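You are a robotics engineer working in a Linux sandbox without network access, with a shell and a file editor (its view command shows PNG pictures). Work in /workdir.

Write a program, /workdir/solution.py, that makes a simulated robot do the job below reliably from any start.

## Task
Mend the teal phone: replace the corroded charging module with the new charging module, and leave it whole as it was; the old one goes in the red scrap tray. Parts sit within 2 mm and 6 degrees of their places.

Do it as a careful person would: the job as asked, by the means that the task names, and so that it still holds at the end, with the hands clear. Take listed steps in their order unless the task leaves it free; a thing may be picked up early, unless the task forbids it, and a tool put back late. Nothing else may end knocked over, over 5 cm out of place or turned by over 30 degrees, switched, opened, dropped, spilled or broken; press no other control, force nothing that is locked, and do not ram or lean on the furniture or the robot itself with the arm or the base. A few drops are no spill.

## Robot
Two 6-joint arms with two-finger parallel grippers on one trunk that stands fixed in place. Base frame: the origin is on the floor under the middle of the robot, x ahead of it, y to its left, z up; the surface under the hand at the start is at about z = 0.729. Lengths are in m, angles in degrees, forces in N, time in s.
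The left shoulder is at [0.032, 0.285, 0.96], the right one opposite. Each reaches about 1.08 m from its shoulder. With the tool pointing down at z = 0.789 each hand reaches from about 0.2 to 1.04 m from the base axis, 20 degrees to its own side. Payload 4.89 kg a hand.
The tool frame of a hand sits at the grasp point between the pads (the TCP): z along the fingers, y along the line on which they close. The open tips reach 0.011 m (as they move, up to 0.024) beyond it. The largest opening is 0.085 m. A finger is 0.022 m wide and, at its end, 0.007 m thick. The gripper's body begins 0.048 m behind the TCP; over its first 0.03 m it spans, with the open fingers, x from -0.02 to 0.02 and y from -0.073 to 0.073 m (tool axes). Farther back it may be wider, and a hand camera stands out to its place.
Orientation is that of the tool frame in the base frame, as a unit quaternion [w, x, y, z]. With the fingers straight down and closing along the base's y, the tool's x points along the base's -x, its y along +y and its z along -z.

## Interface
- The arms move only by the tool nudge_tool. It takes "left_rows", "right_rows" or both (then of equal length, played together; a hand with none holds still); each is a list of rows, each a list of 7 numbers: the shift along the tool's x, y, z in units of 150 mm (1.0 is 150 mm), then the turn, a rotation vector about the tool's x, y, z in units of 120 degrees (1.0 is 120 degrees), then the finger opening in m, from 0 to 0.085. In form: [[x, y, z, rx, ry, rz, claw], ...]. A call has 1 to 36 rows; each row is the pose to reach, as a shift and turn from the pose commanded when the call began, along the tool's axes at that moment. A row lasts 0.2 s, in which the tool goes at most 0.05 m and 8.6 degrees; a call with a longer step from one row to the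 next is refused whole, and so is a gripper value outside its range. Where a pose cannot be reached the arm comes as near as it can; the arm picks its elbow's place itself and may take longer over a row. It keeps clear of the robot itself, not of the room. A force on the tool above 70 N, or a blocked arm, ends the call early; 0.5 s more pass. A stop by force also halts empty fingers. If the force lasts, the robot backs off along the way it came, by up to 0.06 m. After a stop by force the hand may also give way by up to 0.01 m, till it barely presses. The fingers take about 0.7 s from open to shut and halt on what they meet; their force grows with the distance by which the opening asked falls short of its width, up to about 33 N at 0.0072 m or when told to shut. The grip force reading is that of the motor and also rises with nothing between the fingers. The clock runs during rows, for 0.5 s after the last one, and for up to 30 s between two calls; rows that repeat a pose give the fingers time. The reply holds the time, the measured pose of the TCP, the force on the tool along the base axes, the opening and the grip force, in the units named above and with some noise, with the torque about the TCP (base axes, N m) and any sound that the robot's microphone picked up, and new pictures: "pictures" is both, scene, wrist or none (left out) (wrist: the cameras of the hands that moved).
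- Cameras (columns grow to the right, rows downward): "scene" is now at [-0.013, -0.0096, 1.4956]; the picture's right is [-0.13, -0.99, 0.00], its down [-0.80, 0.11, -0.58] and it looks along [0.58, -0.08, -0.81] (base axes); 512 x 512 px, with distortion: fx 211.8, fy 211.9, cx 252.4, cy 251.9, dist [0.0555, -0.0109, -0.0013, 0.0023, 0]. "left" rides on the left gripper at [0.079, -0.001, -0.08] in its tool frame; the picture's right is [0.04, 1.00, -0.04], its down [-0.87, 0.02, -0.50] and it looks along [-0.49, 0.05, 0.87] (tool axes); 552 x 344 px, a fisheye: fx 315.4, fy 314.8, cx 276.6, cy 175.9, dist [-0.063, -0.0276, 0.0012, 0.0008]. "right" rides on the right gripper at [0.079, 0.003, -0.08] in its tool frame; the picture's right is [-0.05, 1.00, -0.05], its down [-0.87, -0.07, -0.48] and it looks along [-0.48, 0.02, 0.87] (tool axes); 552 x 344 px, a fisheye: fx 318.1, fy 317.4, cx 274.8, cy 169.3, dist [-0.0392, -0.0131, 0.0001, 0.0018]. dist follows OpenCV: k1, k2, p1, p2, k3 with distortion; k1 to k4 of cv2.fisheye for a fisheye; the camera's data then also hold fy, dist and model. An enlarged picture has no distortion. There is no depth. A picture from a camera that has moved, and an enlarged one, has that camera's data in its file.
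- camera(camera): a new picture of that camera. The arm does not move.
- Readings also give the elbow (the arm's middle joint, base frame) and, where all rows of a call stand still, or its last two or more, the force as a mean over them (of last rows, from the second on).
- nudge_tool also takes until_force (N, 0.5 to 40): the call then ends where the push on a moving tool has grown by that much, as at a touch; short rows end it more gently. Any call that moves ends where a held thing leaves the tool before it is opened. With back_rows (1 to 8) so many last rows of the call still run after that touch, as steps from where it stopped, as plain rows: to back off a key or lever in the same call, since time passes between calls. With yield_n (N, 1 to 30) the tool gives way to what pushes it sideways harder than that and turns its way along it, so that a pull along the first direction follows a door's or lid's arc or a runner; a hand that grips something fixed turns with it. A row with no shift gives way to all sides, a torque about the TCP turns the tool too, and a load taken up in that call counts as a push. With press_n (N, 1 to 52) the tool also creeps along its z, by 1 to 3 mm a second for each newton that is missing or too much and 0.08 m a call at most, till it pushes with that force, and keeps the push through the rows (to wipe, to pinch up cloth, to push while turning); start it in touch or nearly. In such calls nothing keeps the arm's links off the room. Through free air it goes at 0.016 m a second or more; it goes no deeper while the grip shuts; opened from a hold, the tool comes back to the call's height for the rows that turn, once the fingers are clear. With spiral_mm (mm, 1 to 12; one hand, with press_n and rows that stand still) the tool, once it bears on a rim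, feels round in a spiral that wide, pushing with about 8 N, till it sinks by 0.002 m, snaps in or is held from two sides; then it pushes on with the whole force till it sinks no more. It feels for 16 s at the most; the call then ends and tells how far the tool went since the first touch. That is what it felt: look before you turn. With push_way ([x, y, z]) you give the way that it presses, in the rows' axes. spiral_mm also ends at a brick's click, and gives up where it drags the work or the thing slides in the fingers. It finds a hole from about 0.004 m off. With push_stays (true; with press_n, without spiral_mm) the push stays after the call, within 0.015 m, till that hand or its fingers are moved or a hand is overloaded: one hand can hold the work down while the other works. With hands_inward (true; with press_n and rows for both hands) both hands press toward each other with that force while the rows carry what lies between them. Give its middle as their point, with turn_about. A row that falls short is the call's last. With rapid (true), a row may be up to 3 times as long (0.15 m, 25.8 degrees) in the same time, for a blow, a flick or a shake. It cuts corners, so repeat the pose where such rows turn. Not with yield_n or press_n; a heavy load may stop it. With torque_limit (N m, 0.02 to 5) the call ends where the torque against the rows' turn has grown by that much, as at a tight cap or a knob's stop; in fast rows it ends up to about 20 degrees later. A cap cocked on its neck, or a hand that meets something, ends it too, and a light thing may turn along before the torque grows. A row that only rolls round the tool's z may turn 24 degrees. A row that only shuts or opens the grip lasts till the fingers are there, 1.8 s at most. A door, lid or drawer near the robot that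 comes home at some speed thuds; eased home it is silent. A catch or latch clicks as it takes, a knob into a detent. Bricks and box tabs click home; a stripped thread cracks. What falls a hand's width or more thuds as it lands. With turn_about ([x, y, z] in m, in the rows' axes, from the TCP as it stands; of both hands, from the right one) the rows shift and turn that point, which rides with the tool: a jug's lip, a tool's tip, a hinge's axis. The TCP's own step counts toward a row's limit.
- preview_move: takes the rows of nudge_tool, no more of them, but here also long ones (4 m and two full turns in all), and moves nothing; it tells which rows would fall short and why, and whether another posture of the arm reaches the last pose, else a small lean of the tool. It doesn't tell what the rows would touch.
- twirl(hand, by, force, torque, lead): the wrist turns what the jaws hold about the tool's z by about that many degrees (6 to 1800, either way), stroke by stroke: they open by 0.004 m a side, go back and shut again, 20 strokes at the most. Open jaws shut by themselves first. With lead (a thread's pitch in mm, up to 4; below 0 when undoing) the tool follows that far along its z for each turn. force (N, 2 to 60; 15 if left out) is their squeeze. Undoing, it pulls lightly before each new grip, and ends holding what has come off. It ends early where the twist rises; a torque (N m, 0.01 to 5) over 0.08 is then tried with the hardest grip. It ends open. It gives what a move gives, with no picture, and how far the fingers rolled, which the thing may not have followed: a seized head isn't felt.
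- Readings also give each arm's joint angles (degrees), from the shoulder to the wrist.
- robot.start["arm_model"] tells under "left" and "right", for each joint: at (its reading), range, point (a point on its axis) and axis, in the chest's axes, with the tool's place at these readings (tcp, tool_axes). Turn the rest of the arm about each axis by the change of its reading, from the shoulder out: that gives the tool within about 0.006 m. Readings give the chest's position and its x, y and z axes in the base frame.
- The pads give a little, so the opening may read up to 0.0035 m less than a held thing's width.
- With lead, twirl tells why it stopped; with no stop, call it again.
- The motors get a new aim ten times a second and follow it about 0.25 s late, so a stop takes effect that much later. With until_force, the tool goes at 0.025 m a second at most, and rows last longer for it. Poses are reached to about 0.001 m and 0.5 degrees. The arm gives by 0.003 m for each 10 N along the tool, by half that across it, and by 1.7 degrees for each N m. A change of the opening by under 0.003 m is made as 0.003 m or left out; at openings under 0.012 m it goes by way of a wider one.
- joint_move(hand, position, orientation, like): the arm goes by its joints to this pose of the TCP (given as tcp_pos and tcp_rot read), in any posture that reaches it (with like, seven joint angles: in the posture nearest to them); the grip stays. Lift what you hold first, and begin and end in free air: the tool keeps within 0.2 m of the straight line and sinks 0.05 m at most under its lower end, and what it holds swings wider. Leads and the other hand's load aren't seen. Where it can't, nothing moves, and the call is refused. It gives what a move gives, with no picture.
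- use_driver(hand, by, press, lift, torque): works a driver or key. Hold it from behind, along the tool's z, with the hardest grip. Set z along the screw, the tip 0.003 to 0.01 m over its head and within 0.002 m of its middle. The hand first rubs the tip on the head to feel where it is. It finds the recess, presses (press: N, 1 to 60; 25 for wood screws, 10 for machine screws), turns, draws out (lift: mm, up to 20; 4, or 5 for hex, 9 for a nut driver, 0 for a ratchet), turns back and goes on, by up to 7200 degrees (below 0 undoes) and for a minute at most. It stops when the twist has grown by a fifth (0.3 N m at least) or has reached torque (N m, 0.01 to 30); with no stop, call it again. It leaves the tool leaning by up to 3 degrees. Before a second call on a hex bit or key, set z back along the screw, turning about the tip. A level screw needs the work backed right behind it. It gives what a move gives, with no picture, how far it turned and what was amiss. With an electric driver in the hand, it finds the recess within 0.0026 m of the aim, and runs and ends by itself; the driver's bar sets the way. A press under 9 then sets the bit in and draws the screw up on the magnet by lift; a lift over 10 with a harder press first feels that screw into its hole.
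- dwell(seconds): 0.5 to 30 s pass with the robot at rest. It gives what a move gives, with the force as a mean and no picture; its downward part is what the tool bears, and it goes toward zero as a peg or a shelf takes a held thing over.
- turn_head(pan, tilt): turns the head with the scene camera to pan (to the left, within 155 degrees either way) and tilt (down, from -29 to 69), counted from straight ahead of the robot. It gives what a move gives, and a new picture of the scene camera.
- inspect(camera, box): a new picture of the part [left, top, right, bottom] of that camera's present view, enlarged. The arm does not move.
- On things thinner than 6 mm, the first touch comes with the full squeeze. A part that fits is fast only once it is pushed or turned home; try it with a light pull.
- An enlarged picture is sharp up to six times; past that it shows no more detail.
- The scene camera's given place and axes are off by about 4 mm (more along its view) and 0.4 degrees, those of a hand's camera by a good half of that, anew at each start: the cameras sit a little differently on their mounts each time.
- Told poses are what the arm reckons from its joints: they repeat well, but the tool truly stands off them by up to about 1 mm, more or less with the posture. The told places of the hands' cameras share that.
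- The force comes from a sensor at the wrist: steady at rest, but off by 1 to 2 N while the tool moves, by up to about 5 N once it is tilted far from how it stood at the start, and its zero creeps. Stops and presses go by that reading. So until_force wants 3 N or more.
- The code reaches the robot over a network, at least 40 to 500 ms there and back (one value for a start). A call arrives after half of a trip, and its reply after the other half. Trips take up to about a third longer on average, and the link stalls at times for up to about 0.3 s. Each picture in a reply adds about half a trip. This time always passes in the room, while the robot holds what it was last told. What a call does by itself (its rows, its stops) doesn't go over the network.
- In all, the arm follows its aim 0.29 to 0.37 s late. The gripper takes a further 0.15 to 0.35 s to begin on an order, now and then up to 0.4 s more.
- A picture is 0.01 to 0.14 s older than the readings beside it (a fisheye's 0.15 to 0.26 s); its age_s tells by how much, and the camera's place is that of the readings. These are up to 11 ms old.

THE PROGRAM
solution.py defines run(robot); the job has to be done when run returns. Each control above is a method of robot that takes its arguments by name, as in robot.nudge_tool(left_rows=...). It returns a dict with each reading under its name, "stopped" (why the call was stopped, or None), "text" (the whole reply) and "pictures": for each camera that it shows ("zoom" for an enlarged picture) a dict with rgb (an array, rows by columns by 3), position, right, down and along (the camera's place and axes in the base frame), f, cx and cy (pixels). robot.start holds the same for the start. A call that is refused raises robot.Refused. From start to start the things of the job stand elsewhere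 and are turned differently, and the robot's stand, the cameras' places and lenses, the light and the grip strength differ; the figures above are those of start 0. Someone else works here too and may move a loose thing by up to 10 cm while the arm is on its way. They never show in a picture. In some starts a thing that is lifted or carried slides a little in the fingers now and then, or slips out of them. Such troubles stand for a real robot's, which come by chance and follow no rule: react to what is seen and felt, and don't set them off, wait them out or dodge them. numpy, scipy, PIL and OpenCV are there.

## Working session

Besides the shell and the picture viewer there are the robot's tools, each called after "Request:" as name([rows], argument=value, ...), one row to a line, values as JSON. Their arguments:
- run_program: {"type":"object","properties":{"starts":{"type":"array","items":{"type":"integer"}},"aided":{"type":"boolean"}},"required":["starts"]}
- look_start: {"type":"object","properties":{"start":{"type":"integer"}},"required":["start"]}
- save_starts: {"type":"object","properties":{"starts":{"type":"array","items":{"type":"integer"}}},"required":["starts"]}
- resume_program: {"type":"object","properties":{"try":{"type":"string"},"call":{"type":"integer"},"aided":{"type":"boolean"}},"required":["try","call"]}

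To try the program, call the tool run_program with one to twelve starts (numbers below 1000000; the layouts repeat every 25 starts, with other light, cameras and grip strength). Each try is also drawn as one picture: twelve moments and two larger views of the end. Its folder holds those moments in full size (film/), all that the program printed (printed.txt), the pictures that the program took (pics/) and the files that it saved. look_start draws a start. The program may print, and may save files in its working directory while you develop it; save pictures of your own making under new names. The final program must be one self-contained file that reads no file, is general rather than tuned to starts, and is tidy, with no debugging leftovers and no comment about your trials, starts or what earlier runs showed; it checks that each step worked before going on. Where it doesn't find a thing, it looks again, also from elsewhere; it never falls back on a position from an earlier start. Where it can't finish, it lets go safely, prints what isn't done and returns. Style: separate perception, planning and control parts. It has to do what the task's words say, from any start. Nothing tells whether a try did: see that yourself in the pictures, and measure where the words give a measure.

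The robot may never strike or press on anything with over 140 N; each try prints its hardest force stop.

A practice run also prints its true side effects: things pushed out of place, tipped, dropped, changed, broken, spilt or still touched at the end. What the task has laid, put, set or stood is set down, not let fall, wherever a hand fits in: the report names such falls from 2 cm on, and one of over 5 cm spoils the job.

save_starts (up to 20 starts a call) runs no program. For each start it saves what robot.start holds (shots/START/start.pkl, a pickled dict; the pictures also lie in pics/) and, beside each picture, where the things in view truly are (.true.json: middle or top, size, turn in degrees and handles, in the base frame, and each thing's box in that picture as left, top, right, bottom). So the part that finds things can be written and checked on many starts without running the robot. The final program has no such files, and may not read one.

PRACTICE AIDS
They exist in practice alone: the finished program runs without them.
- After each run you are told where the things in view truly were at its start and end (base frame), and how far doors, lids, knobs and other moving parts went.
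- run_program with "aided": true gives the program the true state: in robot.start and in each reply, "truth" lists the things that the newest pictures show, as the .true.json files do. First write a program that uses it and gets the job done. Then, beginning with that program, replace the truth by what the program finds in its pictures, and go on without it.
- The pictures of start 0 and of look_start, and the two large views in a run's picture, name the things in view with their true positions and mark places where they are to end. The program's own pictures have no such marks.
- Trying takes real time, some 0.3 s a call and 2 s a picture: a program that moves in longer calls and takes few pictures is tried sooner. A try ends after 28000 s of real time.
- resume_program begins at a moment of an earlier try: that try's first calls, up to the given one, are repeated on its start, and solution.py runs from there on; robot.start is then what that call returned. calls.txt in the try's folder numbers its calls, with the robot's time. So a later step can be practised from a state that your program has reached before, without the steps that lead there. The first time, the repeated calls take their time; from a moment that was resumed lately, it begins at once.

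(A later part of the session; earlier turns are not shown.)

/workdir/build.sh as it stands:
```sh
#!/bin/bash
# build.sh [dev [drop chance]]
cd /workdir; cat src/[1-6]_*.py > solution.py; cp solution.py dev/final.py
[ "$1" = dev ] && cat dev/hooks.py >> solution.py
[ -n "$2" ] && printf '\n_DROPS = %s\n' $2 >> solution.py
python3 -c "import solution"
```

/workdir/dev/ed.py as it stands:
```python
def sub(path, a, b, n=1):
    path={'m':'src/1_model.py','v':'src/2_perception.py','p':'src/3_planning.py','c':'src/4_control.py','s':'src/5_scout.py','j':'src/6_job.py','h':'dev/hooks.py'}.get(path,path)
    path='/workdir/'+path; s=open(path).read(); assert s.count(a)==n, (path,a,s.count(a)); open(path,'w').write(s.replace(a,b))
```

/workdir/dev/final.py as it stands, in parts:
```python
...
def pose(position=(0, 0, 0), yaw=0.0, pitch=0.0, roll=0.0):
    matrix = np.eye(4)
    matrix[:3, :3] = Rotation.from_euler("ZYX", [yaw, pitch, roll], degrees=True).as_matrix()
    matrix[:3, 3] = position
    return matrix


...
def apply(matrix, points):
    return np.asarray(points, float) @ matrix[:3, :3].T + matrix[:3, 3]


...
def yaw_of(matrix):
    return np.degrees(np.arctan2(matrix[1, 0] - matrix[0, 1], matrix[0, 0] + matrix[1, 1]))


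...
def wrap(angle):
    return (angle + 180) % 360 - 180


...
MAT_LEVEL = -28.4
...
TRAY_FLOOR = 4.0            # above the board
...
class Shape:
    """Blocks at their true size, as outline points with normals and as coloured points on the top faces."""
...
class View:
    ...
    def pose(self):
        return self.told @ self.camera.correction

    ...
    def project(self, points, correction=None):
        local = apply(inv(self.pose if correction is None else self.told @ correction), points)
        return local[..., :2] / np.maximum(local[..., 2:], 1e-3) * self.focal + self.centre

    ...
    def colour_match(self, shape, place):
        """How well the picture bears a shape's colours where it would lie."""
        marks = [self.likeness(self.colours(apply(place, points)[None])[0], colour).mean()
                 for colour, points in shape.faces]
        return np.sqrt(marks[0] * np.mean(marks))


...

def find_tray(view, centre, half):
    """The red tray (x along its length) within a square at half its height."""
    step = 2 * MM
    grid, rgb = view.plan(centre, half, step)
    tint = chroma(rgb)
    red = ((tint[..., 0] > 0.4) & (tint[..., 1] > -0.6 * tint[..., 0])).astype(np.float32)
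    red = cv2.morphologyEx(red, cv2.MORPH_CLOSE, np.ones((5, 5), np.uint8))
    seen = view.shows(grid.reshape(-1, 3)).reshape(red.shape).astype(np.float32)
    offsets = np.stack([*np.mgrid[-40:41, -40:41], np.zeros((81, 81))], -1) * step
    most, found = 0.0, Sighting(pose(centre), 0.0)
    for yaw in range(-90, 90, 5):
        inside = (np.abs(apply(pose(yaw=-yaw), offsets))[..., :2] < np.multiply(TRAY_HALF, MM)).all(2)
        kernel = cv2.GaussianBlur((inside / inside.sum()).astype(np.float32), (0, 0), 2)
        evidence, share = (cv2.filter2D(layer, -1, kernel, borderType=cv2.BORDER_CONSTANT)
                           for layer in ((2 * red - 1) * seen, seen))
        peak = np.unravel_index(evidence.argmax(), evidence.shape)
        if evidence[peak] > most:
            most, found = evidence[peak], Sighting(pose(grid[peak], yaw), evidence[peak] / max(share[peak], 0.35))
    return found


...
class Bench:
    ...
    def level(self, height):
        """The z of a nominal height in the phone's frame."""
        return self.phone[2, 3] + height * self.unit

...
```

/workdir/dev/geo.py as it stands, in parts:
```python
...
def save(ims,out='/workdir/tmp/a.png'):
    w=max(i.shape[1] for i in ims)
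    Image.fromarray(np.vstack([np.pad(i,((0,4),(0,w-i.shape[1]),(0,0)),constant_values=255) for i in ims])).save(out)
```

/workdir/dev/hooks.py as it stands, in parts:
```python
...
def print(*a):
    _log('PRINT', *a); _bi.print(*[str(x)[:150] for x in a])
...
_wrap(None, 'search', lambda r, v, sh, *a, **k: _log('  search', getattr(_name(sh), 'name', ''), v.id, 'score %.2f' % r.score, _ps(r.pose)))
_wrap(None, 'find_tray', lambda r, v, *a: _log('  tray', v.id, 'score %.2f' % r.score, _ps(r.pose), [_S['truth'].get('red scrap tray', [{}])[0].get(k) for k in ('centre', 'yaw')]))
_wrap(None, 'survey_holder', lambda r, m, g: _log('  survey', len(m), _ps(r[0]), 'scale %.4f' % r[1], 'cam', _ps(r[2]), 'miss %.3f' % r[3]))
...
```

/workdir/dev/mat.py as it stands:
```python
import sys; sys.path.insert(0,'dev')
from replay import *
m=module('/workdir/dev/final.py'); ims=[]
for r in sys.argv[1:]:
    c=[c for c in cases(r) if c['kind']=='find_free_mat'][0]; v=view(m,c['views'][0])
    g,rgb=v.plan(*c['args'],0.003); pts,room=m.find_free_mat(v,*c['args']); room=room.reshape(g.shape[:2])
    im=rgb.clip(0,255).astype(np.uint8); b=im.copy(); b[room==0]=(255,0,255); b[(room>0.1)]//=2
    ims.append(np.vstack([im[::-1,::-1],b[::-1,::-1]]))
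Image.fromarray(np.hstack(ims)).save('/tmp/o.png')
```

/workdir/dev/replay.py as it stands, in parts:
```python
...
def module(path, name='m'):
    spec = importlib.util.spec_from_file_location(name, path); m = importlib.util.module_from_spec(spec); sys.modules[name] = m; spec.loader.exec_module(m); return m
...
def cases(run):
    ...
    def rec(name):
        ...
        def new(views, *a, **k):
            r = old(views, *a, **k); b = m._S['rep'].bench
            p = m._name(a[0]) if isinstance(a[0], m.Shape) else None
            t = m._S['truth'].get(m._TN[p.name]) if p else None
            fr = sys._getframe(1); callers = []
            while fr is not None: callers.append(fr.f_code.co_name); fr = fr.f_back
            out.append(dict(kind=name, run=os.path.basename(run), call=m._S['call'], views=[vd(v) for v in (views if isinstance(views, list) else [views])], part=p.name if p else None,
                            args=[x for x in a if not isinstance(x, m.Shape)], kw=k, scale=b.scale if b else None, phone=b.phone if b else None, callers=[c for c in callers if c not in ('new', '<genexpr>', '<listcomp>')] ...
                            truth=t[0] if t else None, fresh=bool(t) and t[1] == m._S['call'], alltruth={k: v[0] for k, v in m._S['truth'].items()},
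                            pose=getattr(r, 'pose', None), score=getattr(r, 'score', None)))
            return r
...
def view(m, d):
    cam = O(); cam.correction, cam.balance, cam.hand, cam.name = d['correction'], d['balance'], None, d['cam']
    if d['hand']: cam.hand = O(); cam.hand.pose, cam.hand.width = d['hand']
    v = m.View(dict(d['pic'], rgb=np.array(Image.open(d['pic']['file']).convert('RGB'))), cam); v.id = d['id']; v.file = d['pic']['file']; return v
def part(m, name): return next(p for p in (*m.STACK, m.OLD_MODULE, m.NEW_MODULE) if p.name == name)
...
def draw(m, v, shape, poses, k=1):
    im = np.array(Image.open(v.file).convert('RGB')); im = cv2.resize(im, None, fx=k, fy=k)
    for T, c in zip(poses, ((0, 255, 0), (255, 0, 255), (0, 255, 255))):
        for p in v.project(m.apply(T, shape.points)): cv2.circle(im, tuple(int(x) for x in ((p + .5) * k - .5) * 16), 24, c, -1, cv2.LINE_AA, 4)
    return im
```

View /tmp/o.png

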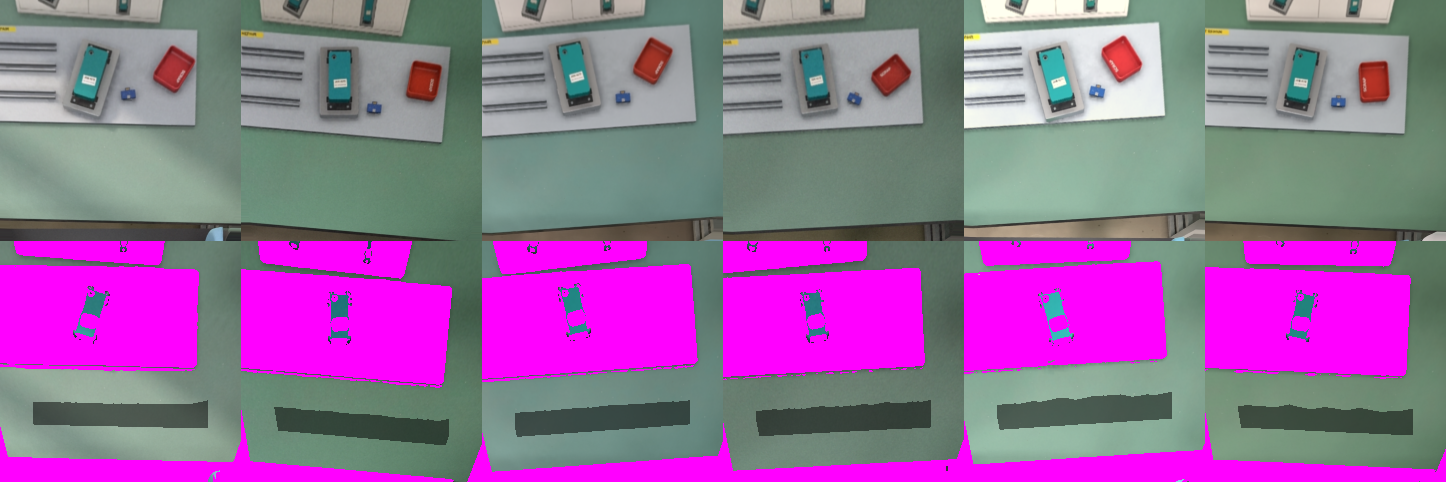

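```bash
cd /workdir && python3 dev/mat.py runs/018_start{0,2,3,4,5,6,8,9} && cp /tmp/o.png /tmp/o1.png
cat > dev/tray.py <<'E'
import sys; sys.path.insert(0,'/workdir/dev')
from replay import *
m=module('/workdir/dev/final.py'); ims=[]
for r in sys.argv[1:]:
    for c in cases(r):
        if c['kind']!='find_tray': continue
        v=view(m,c['views'][0]); s=m.find_tray(v,*c['args']); t=c['alltruth'].get('red scrap tray')
        err=(s.pose[:2,3]-t['centre'][:2])*1000; dy=m.wrap(2*(m.yaw_of(s.pose)-t['yaw']))/2
        print(r[5:],v.id,c['views'][0]['cam'],c['callers'][1],'old %.2f new %.2f'%(c['score'],s.score),'err',err,'yaw %.0f'%dy)
        if c['views'][0]['cam']!='scene':
            im=np.array(Image.open(v.file).convert('RGB'))
            P=v.project(m.apply(s.pose,np.array([[50,40,0],[50,-40,0],[-50,-40,0],[-50,40,0]])*1e-3)); cv2.polylines(im,[P.astype(np.int32)],True,(0,255,0),2)
            im=cv2.resize(im,(240,180)); cv2.putText(im,'%s %d %.2f'%(r[-2:],v.id,s.score),(3,14),0,0.5,(255,255,0),1); ims.append(im)
while len(ims)%7: ims.append(0*ims[0])
Image.fromarray(np.vstack([np.hstack(ims[i:i+7]) for i in range(0,len(ims),7)])).save('/tmp/o.png')
E
time python3 dev/tray.py runs/018_* runs/020_start{26,27,31,32}
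```

```text
018_start0 7 scene persist old 0.97 new 0.97 err [ 6.26 -0.04] yaw 2
018_start0 18 right scrap old 0.47 new 0.60 err [-1.74 -2.04] yaw -3
018_start0 21 right lies_in_tray old 0.73 new 0.73 err [3.08 2.34] yaw -3
018_start0 42 right lies_in_tray old 0.73 new 0.73 err [2.48 2.59] yaw -3
018_start2 7 scene persist old 0.93 new 0.93 err [ 8.42 -4.18] yaw -1
018_start2 18 right scrap old 0.37 new 0.53 err [-1.58  1.82] yaw -1
018_start2 21 right lies_in_tray old 0.71 new 0.71 err [0.95 2.93] yaw -1
018_start2 40 right lies_in_tray old 0.71 new 0.71 err [1.36 2.98] yaw -1
018_start3 7 scene persist old 0.85 new 0.85 err [-14.22   4.28] yaw 2
018_start3 18 right scrap old 0.25 new 0.41 err [1.78 2.28] yaw 2
018_start3 20 right lies_in_tray old 0.00 new 0.00 err [-63.78 107.52] yaw 52
018_start3 21 scene scrap old 0.85 new 0.85 err [-14.22   4.28] yaw 2
018_start3 23 right scrap old 0.24 new 0.39 err [1.78 2.28] yaw 2
018_start3 25 right lies_in_tray old 0.00 new 0.00 err [-157.53  463.1 ] yaw 77
018_start3 26 scene scrap old 0.85 new 0.85 err [-14.22   4.28] yaw 2
018_start3 28 right scrap old 0.25 new 0.40 err [1.78 2.28] yaw 2
018_start3 30 right lies_in_tray old 0.00 new 0.00 err [-64.87 111.41] yaw -3
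018_start3 31 scene scrap old 0.85 new 0.85 err [-14.22   4.28] yaw 2
018_start3 36 right scrap old 0.28 new 0.39 err [3.78 2.28] yaw -3
018_start3 37 right scrap old 0.38 new 0.47 err [-0.22  0.28] yaw 2
018_start3 40 right lies_in_tray old 0.58 new 0.58 err [-3.54  2.31] yaw 2
018_start3 59 right lies_in_tray old 0.58 new 0.58 err [-3.31  2.38] yaw 2
018_start4 7 scene persist old 0.84 new 0.84 err [ 0.89 -4.05] yaw 1
018_start4 21 right scrap old 0.33 new 0.46 err [ 0.89 -0.05] yaw 1
018_start4 24 right lies_in_tray old 0.61 new 0.61 err [ 3.06 -1.74] yaw 1
018_start4 43 right lies_in_tray old 0.61 new 0.61 err [ 2.19 -1.7 ] yaw 1
018_start5 7 scene persist old 0.98 new 0.98 err [13.78 -4.56] yaw 1
018_start5 20 right scrap old 0.54 new 0.66 err [-2.22  3.44] yaw 1
018_start5 21 right scrap old 0.35 new 0.49 err [-2.22  5.44] yaw -9
018_start5 24 right lies_in_tray old 0.74 new 0.74 err [ 0.25 -3.37] yaw 1
018_start5 59 right lies_in_tray old 0.73 new 0.73 err [-1.39 -3.19] yaw 1
018_start6 7 scene persist old 0.97 new 0.97 err [-7.09 -0.42] yaw -2
018_start6 18 right scrap old 0.31 new 0.46 err [-1.09  1.58] yaw 3
018_start6 21 right lies_in_tray old 0.72 new 0.72 err [ 1.18 -2.59] yaw -2
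018_start6 40 right lies_in_tray old 0.73 new 0.73 err [ 1.47 -2.69] yaw -2
018_start8 7 scene persist old 0.88 new 0.88 err [-3.52 -4.12] yaw 1
018_start8 18 right scrap old 0.25 new 0.39 err [ 0.48 -0.12] yaw 1
018_start8 20 right lies_in_tray old 0.00 new 0.00 err [-68.58 578.6 ] yaw 66
018_start8 21 scene scrap old 0.88 new 0.88 err [-3.52 -4.12] yaw 1
018_start8 23 right scrap old 0.24 new 0.38 err [ 0.48 -2.12] yaw 1
018_start8 25 scene scrap old 0.88 new 0.88 err [-3.52 -4.12] yaw 1
018_start8 27 right scrap old 0.25 new 0.39 err [ 0.48 -0.12] yaw 1
018_start8 30 right lies_in_tray old 0.64 new 0.64 err [ 3.07 -0.42] yaw 1
018_start8 62 right lies_in_tray old 0.65 new 0.65 err [ 3.45 -0.4 ] yaw 1
018_start9 7 scene persist old 0.91 new 0.91 err [15.69 12.9 ] yaw -87
018_start9 18 right scrap old 0.60 new 0.62 err [-2.31 -9.1 ] yaw 88
018_start9 19 right scrap old 0.28 new 0.46 err [-0.31  2.9 ] yaw 3
018_start9 20 right scrap old 0.35 new 0.50 err [-2.31 -1.1 ] yaw 3
018_start9 23 right lies_in_tray old 0.69 new 0.69 err [ 3.53 -2.42] yaw -2
018_start9 42 right lies_in_tray old 0.69 new 0.69 err [ 3.77 -2.62] yaw -2
020_start26 7 scene persist old 0.97 new 0.97 err [  2.47 -14.17] yaw 0
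020_start26 36 right scrap old 0.33 new 0.33 err [ 0.47 -2.17] yaw 0
020_start26 38 right lies_in_tray old 0.00 new 0.00 err [-461.16  291.65] yaw -5
020_start26 39 scene scrap old 0.97 new 0.97 err [  2.47 -14.17] yaw 0
020_start26 41 right scrap old 0.33 new 0.33 err [ 0.47 -2.17] yaw 0
020_start26 43 right lies_in_tray old 0.00 new 0.00 err [-326.49  312.27] yaw -50
020_start26 44 scene scrap old 0.97 new 0.97 err [  2.47 -14.17] yaw 0
020_start26 46 right scrap old 0.33 new 0.33 err [ 0.47 -2.17] yaw 0
020_start26 48 right lies_in_tray old 0.00 new 0.00 err [-459.66  288.12] yaw 65
020_start26 49 scene scrap old 0.97 new 0.97 err [  2.47 -14.17] yaw 0
020_start26 51 right scrap old 0.33 new 0.33 err [ 0.47 -2.17] yaw 0
020_start26 53 right lies_in_tray old 0.00 new 0.00 err [-327.25  319.96] yaw -50
020_start26 54 scene scrap old 0.97 new 0.97 err [  2.47 -14.17] yaw 0
020_start26 56 right scrap old 0.33 new 0.33 err [ 0.47 -2.17] yaw 0
020_start26 58 right lies_in_tray old 0.00 new 0.00 err [-453.17   -7.6 ] yaw -60
020_start26 59 scene scrap old 0.97 new 0.97 err [  2.47 -14.17] yaw 0
020_start26 61 right scrap old 0.34 new 0.34 err [ 0.47 -2.17] yaw 0
020_start26 63 right lies_in_tray old 0.00 new 0.00 err [-26.93 293.76] yaw 60
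020_start26 64 scene scrap old 0.97 new 0.97 err [  2.47 -14.17] yaw 0
020_start26 66 right scrap old 0.33 new 0.33 err [ 0.47 -2.17] yaw 0
020_start27 7 scene persist old 0.93 new 0.93 err [17.99 -0.5 ] yaw -1
020_start27 40 right lies_in_tray old 0.61 new 0.61 err [-15.23  -3.43] yaw 89
020_start27 41 right scrap old 0.37 new 0.37 err [0.77 2.57] yaw 4
020_start27 43 right lies_in_tray old 0.00 new 0.00 err [-172.83  179.81] yaw -26
020_start27 44 scene scrap old 0.93 new 0.93 err [17.99 -0.5 ] yaw -1
020_start27 46 right scrap old 0.64 new 0.64 err [-2.01  1.5 ] yaw -1
020_start27 47 right scrap old 0.52 new 0.52 err [-0.01 -0.5 ] yaw -1
020_start27 50 right lies_in_tray old 0.71 new 0.71 err [1.84 2.11] yaw -1
020_start31 7 scene persist old 0.98 new 0.98 err [2.15 1.49] yaw -2
020_start31 30 right lies_in_tray old 0.98 new 0.98 err [ 2.32 -2.82] yaw -2
020_start31 31 right scrap old 0.53 new 0.53 err [-1.68  3.18] yaw 3
020_start31 34 right lies_in_tray old 0.73 new 0.73 err [2.79 1.9 ] yaw -2
020_start31 89 right lies_in_tray old 0.74 new 0.74 err [3.4 2.1] yaw -2
020_start32 7 scene persist old 0.98 new 0.98 err [ 4.79 -9.3 ] yaw -4
020_start32 48 right lies_in_tray old 0.92 new 0.92 err [2.06 5.12] yaw -4
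020_start32 50 right lies_in_tray old 0.96 new 0.96 err [0.05 1.06] yaw -4
020_start32 52 right lies_in_tray old 0.95 new 0.95 err [0.24 1.46] yaw -4
020_start32 53 right scrap old 0.47 new 0.47 err [0.24 5.46] yaw -4
020_start32 58 right lies_in_tray old 0.72 new 0.72 err [ 0.24 -2.84] yaw 1
020_start32 106 right lies_in_tray old 0.72 new 0.72 err [-0.55 -1.8 ] yaw 1
real	0m31.592s
user	0m33.776s
sys	0m0.249s
```

View /tmp/o1.png

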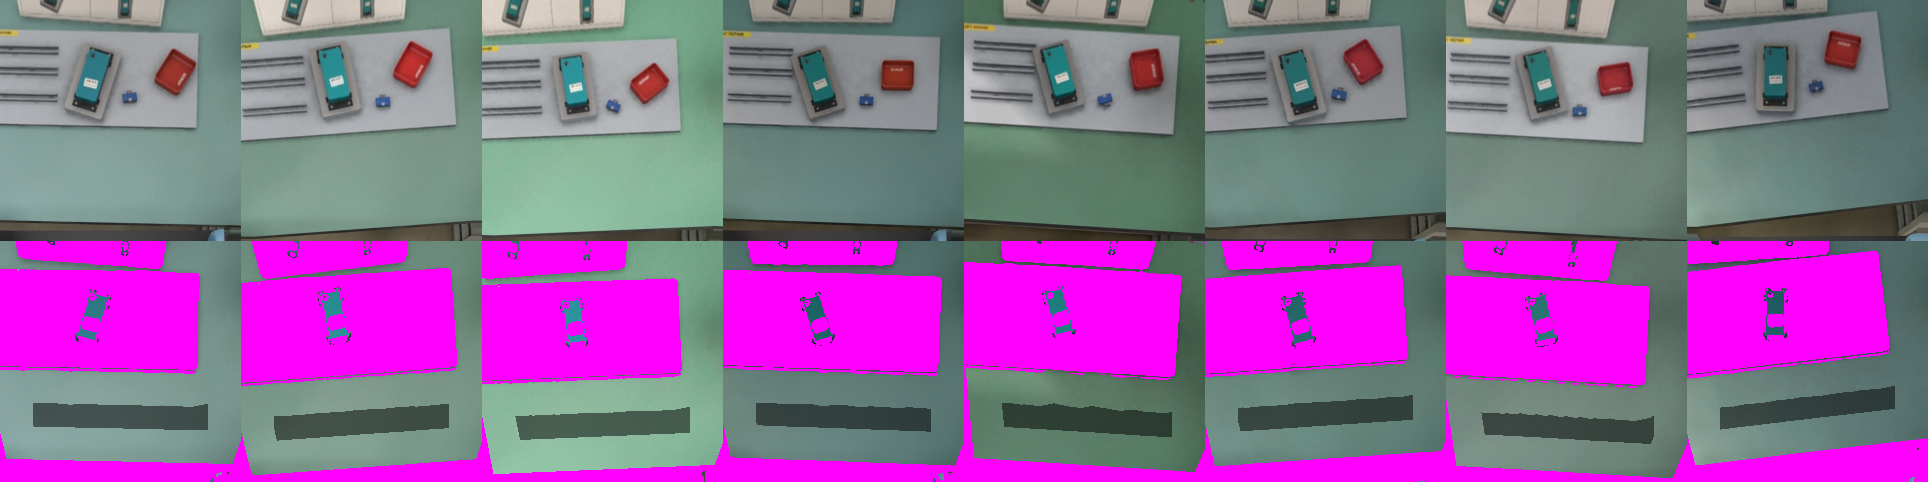

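View /tmp/o.png

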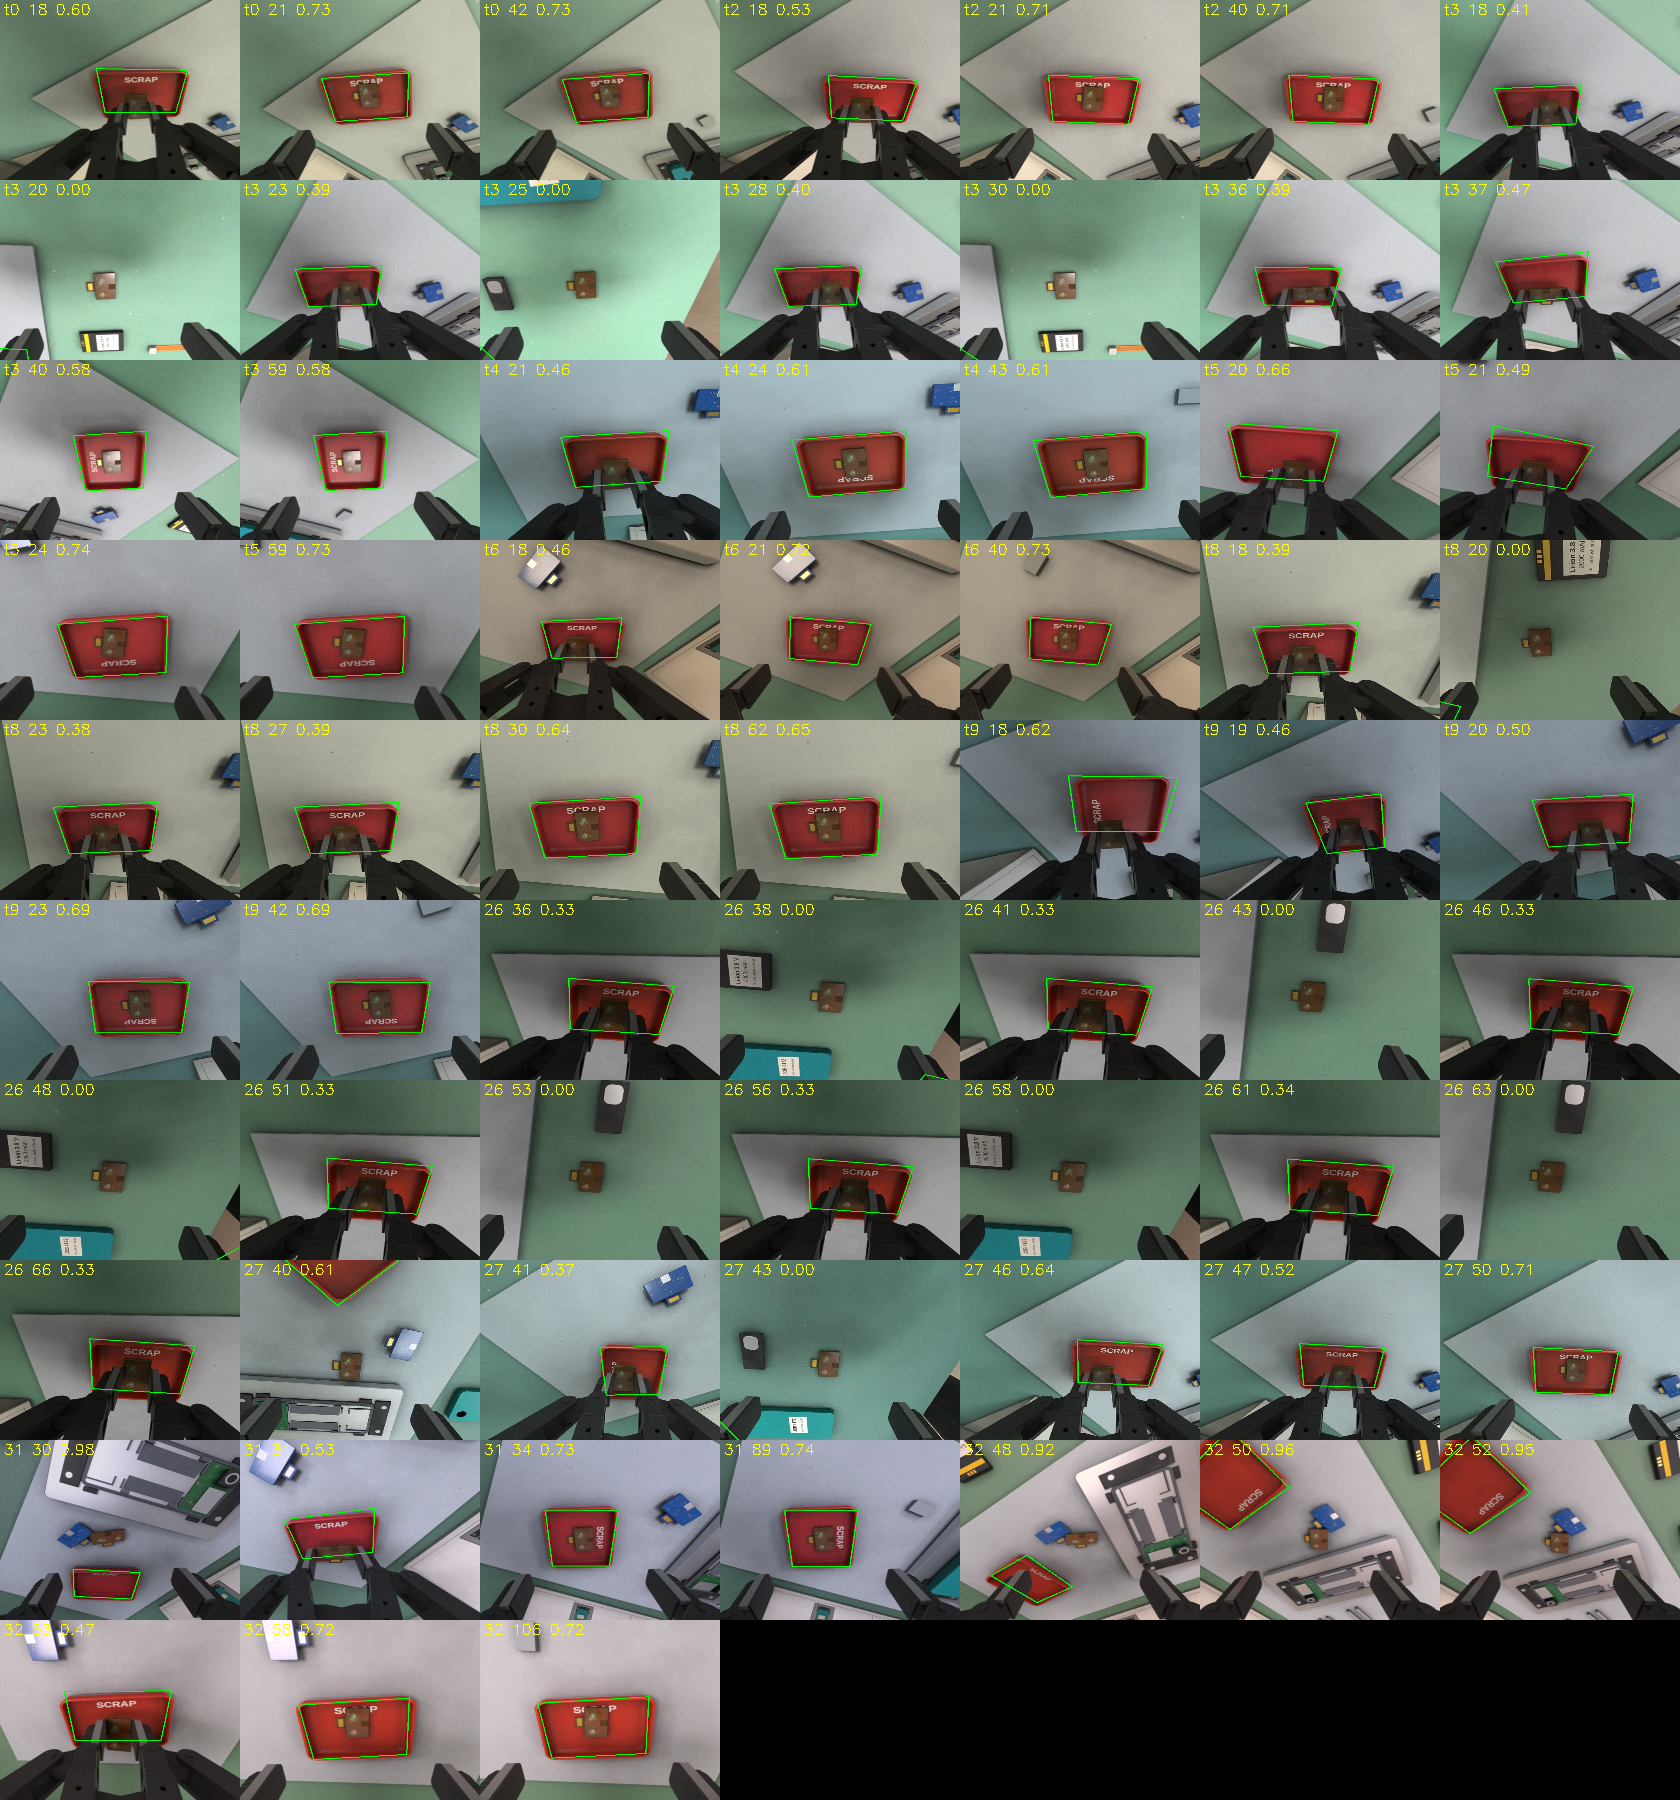

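```bash
cd /workdir && PYTHONPATH=dev python3 - <<'E'
from ed import sub
sub('v','for layer in ((2 * red - 1) * seen, seen))','for layer in ((1.4 * red - 0.4) * seen, seen))')
sub('s','tray.pose if tray.score > 0.4 else None','tray.pose if tray.score > 0.3 else None')
sub('p','self.level(MAT_LEVEL + TRAY_FLOOR) < place[2, 3]','self.level(MAT_LEVEL + TRAY_FLOOR + 2) < place[2, 3]')
E
./build.sh; python3 dev/tray.py runs/018_* runs/020_start{26,27,31,32} | awk '{print $3,$8,$10,$11,$12,$13,$14,$15}' | sort | awk '{printf "%s | ", $0} NR%3==0{print ""}'
cat > dev/glare.py <<'E'
import sys; sys.path.insert(0,'/workdir/dev')
from replay import *
m=module('/workdir/dev/final.py'); out=[]
for r in sys.argv[1:]:
    for c in cases(r):
        if c['kind']!='fit' or not c['part'] or not c['fresh']: continue
        sh=m.Shape(part(m,c['part']).blocks,c['scale']); t=c['truth']
        mid=m.apply(c['pose'],[(sh.points[:,0].max()+sh.points[:,0].min())/2,0,-sh.height/2])
        if np.linalg.norm((mid-t['centre'])[:2])>0.003 or abs(m.wrap(m.yaw_of(c['pose'])-t['yaw']-90))>5 or t['tilt']>30: continue
        v=view(m,c['views'][-1]); out.append((v.colour_match(sh,c['pose']),r[5:],v.id,c['part'],c['score'],c['callers'][0],v,sh,c['pose']))
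out.sort(key=lambda o:o[0]); seen=set(); ims=[]
print(len(out))
for o in out:
    if (o[1],o[2]) in seen: continue
    seen.add((o[1],o[2])); print('%.2f'%o[0],*o[1:4],'%.2f'%o[4],o[5])
    im=cv2.resize(draw(m,o[6],o[7],[o[8]]),(300,225)); cv2.putText(im,'%s %d %.2f'%(o[1][-2:],o[2],o[0]),(3,14),0,0.5,(255,255,0),1); ims.append(im)
    if len(ims)==18: break
Image.fromarray(np.vstack([np.hstack(ims[i:i+6]) for i in range(0,len(ims),6)])).save('/tmp/o.png')
E
python3 dev/glare.py runs/016_* runs/018_* runs/020_*
```

```text
right 0.00 [-151.53 147.1 ] yaw -78  | right 0.00 [-157.16 -24.35] yaw 60   | right 0.00 [-172.83 169.81] yaw 14   | 
right 0.00 [-29.25 293.96] yaw 75   | right 0.00 [-314.49 294.27] yaw -25   | right 0.00 [-326.93 309.76] yaw -35   | 
right 0.00 [-449.17 -23.6 ] yaw 55  | right 0.00 [-463.66 -7.88] yaw -50   | right 0.00 [-61.78 111.52] yaw 2   | 
right 0.00 [-64.87 101.41] yaw -43   | right 0.00 [-82.58 264.6 ] yaw -34  | right 0.48 [-1.53 -8.17] yaw 10   | 
right 0.48 [-1.53 -8.17] yaw 10   | right 0.48 [-1.53 -8.17] yaw 10   | right 0.49 [-1.53 -8.17] yaw 10   | 
right 0.49 [-1.53 -8.17] yaw 10   | right 0.49 [-1.53 -8.17] yaw 10   | right 0.50 [-1.53 -8.17] yaw 10   | 
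right 0.52 [ -2.31 -15.1 ] yaw -77 | right 0.55 [-1.52 -2.12] yaw -9   | right 0.55 [-3.52 -2.12] yaw -9   | 
right 0.55 [0.77 4.57] yaw 9   | right 0.56 [-1.52 -2.12] yaw -9   | right 0.56 [1.78 0.28] yaw -3   | 
right 0.56 [3.78 0.28] yaw -3   | right 0.57 [1.78 0.28] yaw -3   | right 0.57 [1.78 0.28] yaw -3   | 
right 0.61 [-1.09 3.58] yaw 3   | right 0.61 [-1.11 -0.05] yaw 1   | right 0.61 [0.24 7.46] yaw -4   | 
right 0.63 [-0.22 0.28] yaw 2   | right 0.63 [-2.22 7.44] yaw -9   | right 0.63 [-4.31 -1.1 ] yaw -2  | 
right 0.65 [-0.01 -2.5 ] yaw -1  | right 0.65 [-3.58 -0.18] yaw 4   | right 0.65 [-3.68 5.18] yaw 8   | 
right 0.66 [-3.23 2.57] yaw -1   | right 0.70 [-3.31 2.38] yaw 2   | right 0.70 [-3.54 2.31] yaw 2   | 
right 0.70 [-3.74 -4.04] yaw 2   | right 0.73 [ 2.19 -1.7 ] yaw 1 | right 0.73 [ 3.06 -1.74] yaw 1  | 
right 0.73 [-2.31 -9.1 ] yaw 88  | right 0.73 [-4.01 -0.5 ] yaw -1  | right 0.73 [-4.22 5.44] yaw -9   | 
right 0.75 [ 3.07 -0.42] yaw 1  | right 0.76 [ 3.45 -0.4 ] yaw 1 | right 0.79 [ 3.53 -2.42] yaw -2  | 
right 0.79 [ 3.77 -2.62] yaw -2  | right 0.80 [0.95 2.93] yaw -1   | right 0.80 [1.36 2.98] yaw -1   | 
right 0.80 [1.84 2.11] yaw -1   | right 0.81 [ 0.24 -2.84] yaw 1  | right 0.81 [ 1.18 -2.59] yaw -2  | 
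right 0.81 [ 1.47 -2.69] yaw -2  | right 0.81 [-0.55 -1.8 ] yaw 1  | right 0.81 [-1.39 -3.19] yaw 1   | 
right 0.81 [2.48 2.59] yaw -3   | right 0.81 [2.79 1.9 ] yaw -2  | right 0.81 [3.08 2.34] yaw -3   | 
right 0.81 [3.4 2.1] yaw -2   | right 0.82 [ 0.25 -3.37] yaw 1  | right 0.91 [0.06 7.12] yaw -4   | 
right 0.94 [-1.76 3.46] yaw -4   | right 0.95 [-1.95 3.06] yaw -4   | right 0.99 [ 2.32 -2.82] yaw -2  | 
scene 0.89 [ 0.89 -4.05] yaw 1  | scene 0.90 [-14.22 4.28] yaw 2   | scene 0.90 [-14.22 4.28] yaw 2   | 
scene 0.90 [-14.22 4.28] yaw 2   | scene 0.90 [-14.22 4.28] yaw 2   | scene 0.92 [-3.52 -4.12] yaw 1   | 
scene 0.92 [-3.52 -4.12] yaw 1   | scene 0.92 [-3.52 -4.12] yaw 1   | scene 0.93 [15.69 12.9 ] yaw -87  | 
scene 0.95 [ 8.42 -4.18] yaw -1  | scene 0.95 [17.99 -0.5 ] yaw -1  | scene 0.95 [17.99 -0.5 ] yaw -1  | 
scene 0.98 [ 2.47 -14.17] yaw 0  | scene 0.98 [ 2.47 -14.17] yaw 0  | scene 0.98 [ 2.47 -14.17] yaw 0  | 
scene 0.98 [ 2.47 -14.17] yaw 0  | scene 0.98 [ 2.47 -14.17] yaw 0  | scene 0.98 [ 2.47 -14.17] yaw 0  | 
scene 0.98 [ 2.47 -14.17] yaw 0  | scene 0.98 [ 6.26 -0.04] yaw 2  | scene 0.98 [-7.09 -0.42] yaw -2   | 
scene 0.99 [ 4.79 -9.3 ] yaw -4 | scene 0.99 [13.78 -4.56] yaw 1   | scene 0.99 [2.15 1.49] yaw -2   | 
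747
0.40 020_start31 83 back cover 0.12 confirm
0.58 018_start8 35 new module 0.48 in_fingers
0.63 020_start32 54 corroded module 0.25 in_fingers
0.65 020_start32 16 battery 0.32 best
0.66 018_start6 28 link strip 0.50 in_fingers
0.66 020_start32 29 link strip 0.51 best
0.67 016_start4 17 battery 0.43 best
0.67 020_start26 19 battery 0.41 best
0.69 018_start5 22 corroded module 0.61 in_fingers
0.69 020_start31 61 link strip 0.42 best
0.69 018_start0 19 corroded module 0.51 in_fingers
0.70 018_start2 19 corroded module 0.37 in_fingers
0.71 018_start4 22 corroded module 0.41 in_fingers
0.71 018_start9 21 corroded module 0.39 in_fingers
0.72 018_start6 37 back cover 0.13 in_fingers
0.73 018_start6 19 corroded module 0.50 in_fingers
0.74 020_start32 10 back cover 0.26 confirm
0.75 020_start31 18 battery 0.30 in_fingers
```

View /tmp/o.png

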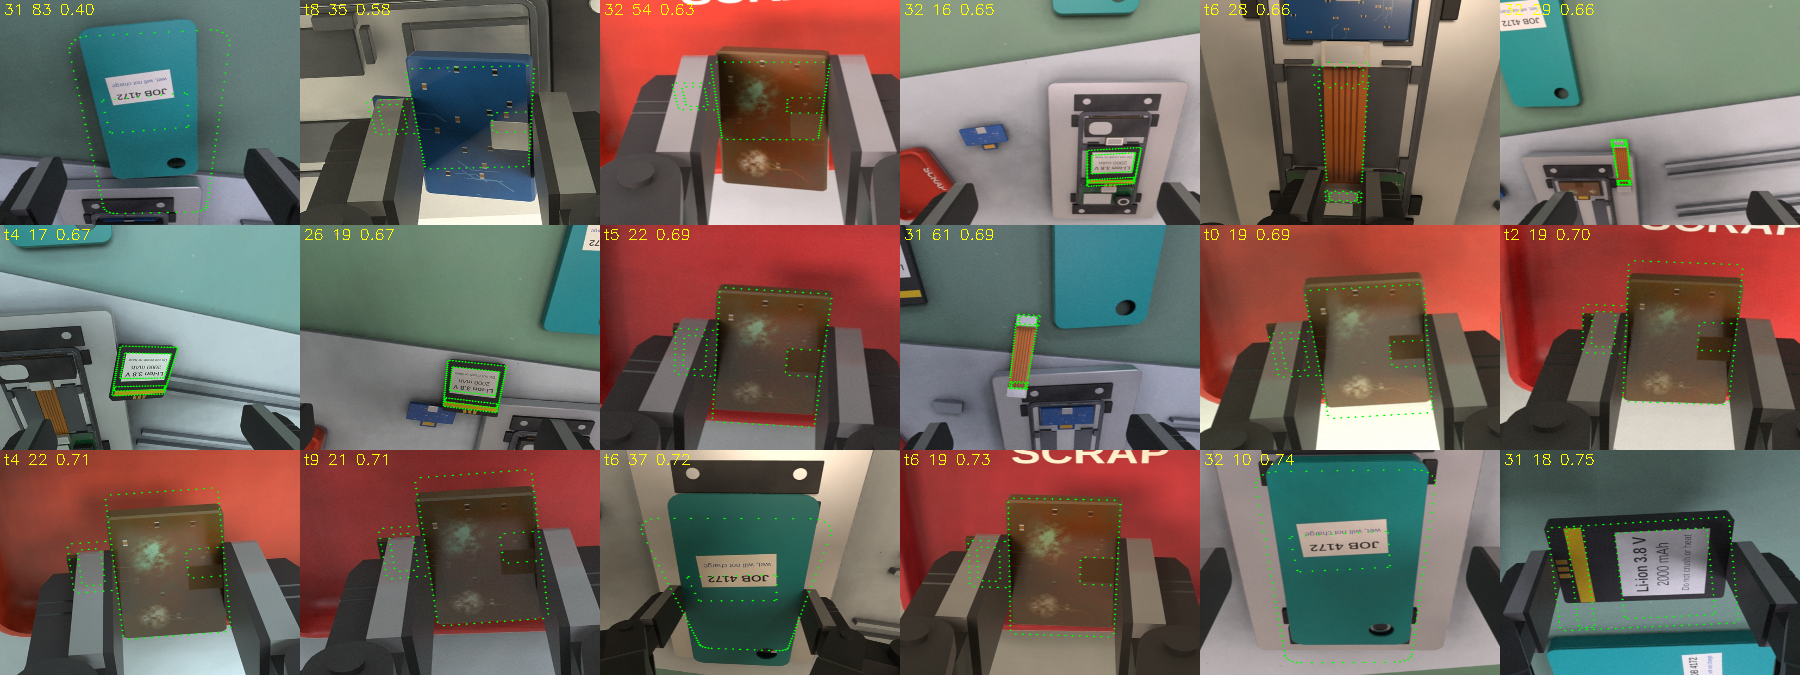

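```bash
cd /workdir && python3 - <<'E'
s=open('dev/glare.py').read()
s=s.replace("    for c in cases(r):\n","    B={}\n    for c in cases(r):\n        if c['kind']=='fit' and c['score']>=B.get(c['views'][-1]['id'],dict(score=0))['score']: B[c['views'][-1]['id']]=c\n    for c in B.values():\n")
s=s.replace("[:2])>0.003",")>0.005").replace("if c['kind']!='fit' or","if 'in_fingers' in c['callers'] and 'corr' in c['part'] or")
open('dev/glare.py','w').write(s)
E
python3 dev/glare.py runs/016_* runs/018_* runs/020_*; ls runs/018_start3/pics | sed -n 38,44p; grep -n " fit " runs/018_start3/log.txt | grep -E "\[(39|58)\]" | cut -c1-150
```

```text
495
0.79 018_start4 23 corroded module 0.81 confirm
0.80 018_start4 42 corroded module 0.82 confirm
0.80 016_start7 32 speaker box 0.85 confirm
0.80 018_start6 27 link strip 0.90 confirm
0.81 018_start6 16 link strip 0.87 in_fingers
0.81 020_start32 55 corroded module 0.53 confirm
0.82 018_start8 61 corroded module 0.81 confirm
0.82 018_start8 29 corroded module 0.82 confirm
0.83 020_start32 16 battery 0.67 best
0.83 020_start31 33 corroded module 0.81 confirm
0.84 020_start31 88 corroded module 0.82 confirm
0.84 020_start32 105 corroded module 0.72 confirm
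0.84 018_start6 28 link strip 0.87 in_fingers
0.85 016_start5 16 link strip 0.89 in_fingers
0.85 018_start6 15 link strip 0.91 confirm
0.85 020_start27 49 corroded module 0.81 confirm
0.85 020_start32 57 corroded module 0.78 seek
0.85 018_start6 29 link strip 0.88 confirm
081_zoom.png
089_zoom.json
089_zoom.png
098_zoom.json
098_zoom.png
105_zoom.json
105_zoom.png
249:168 356.9   fit corroded module [39] score 0.83 seat (25.1 -218.8 -18.3 | 30.3 -1.0 1.7) chg (-1.2 0.9 -0.3 | -0.7 -1.0 1.6) vs truth [-1.15  0.13
434:298 601.7   fit corroded module [58] score 0.81 seat (25.3 -218.7 -18.5 | 30.5 -0.9 1.7) chg (0.2 -0.1 -0.2 | 0.1 -0.9 1.7) vs truth [-0.94  0.21 
```

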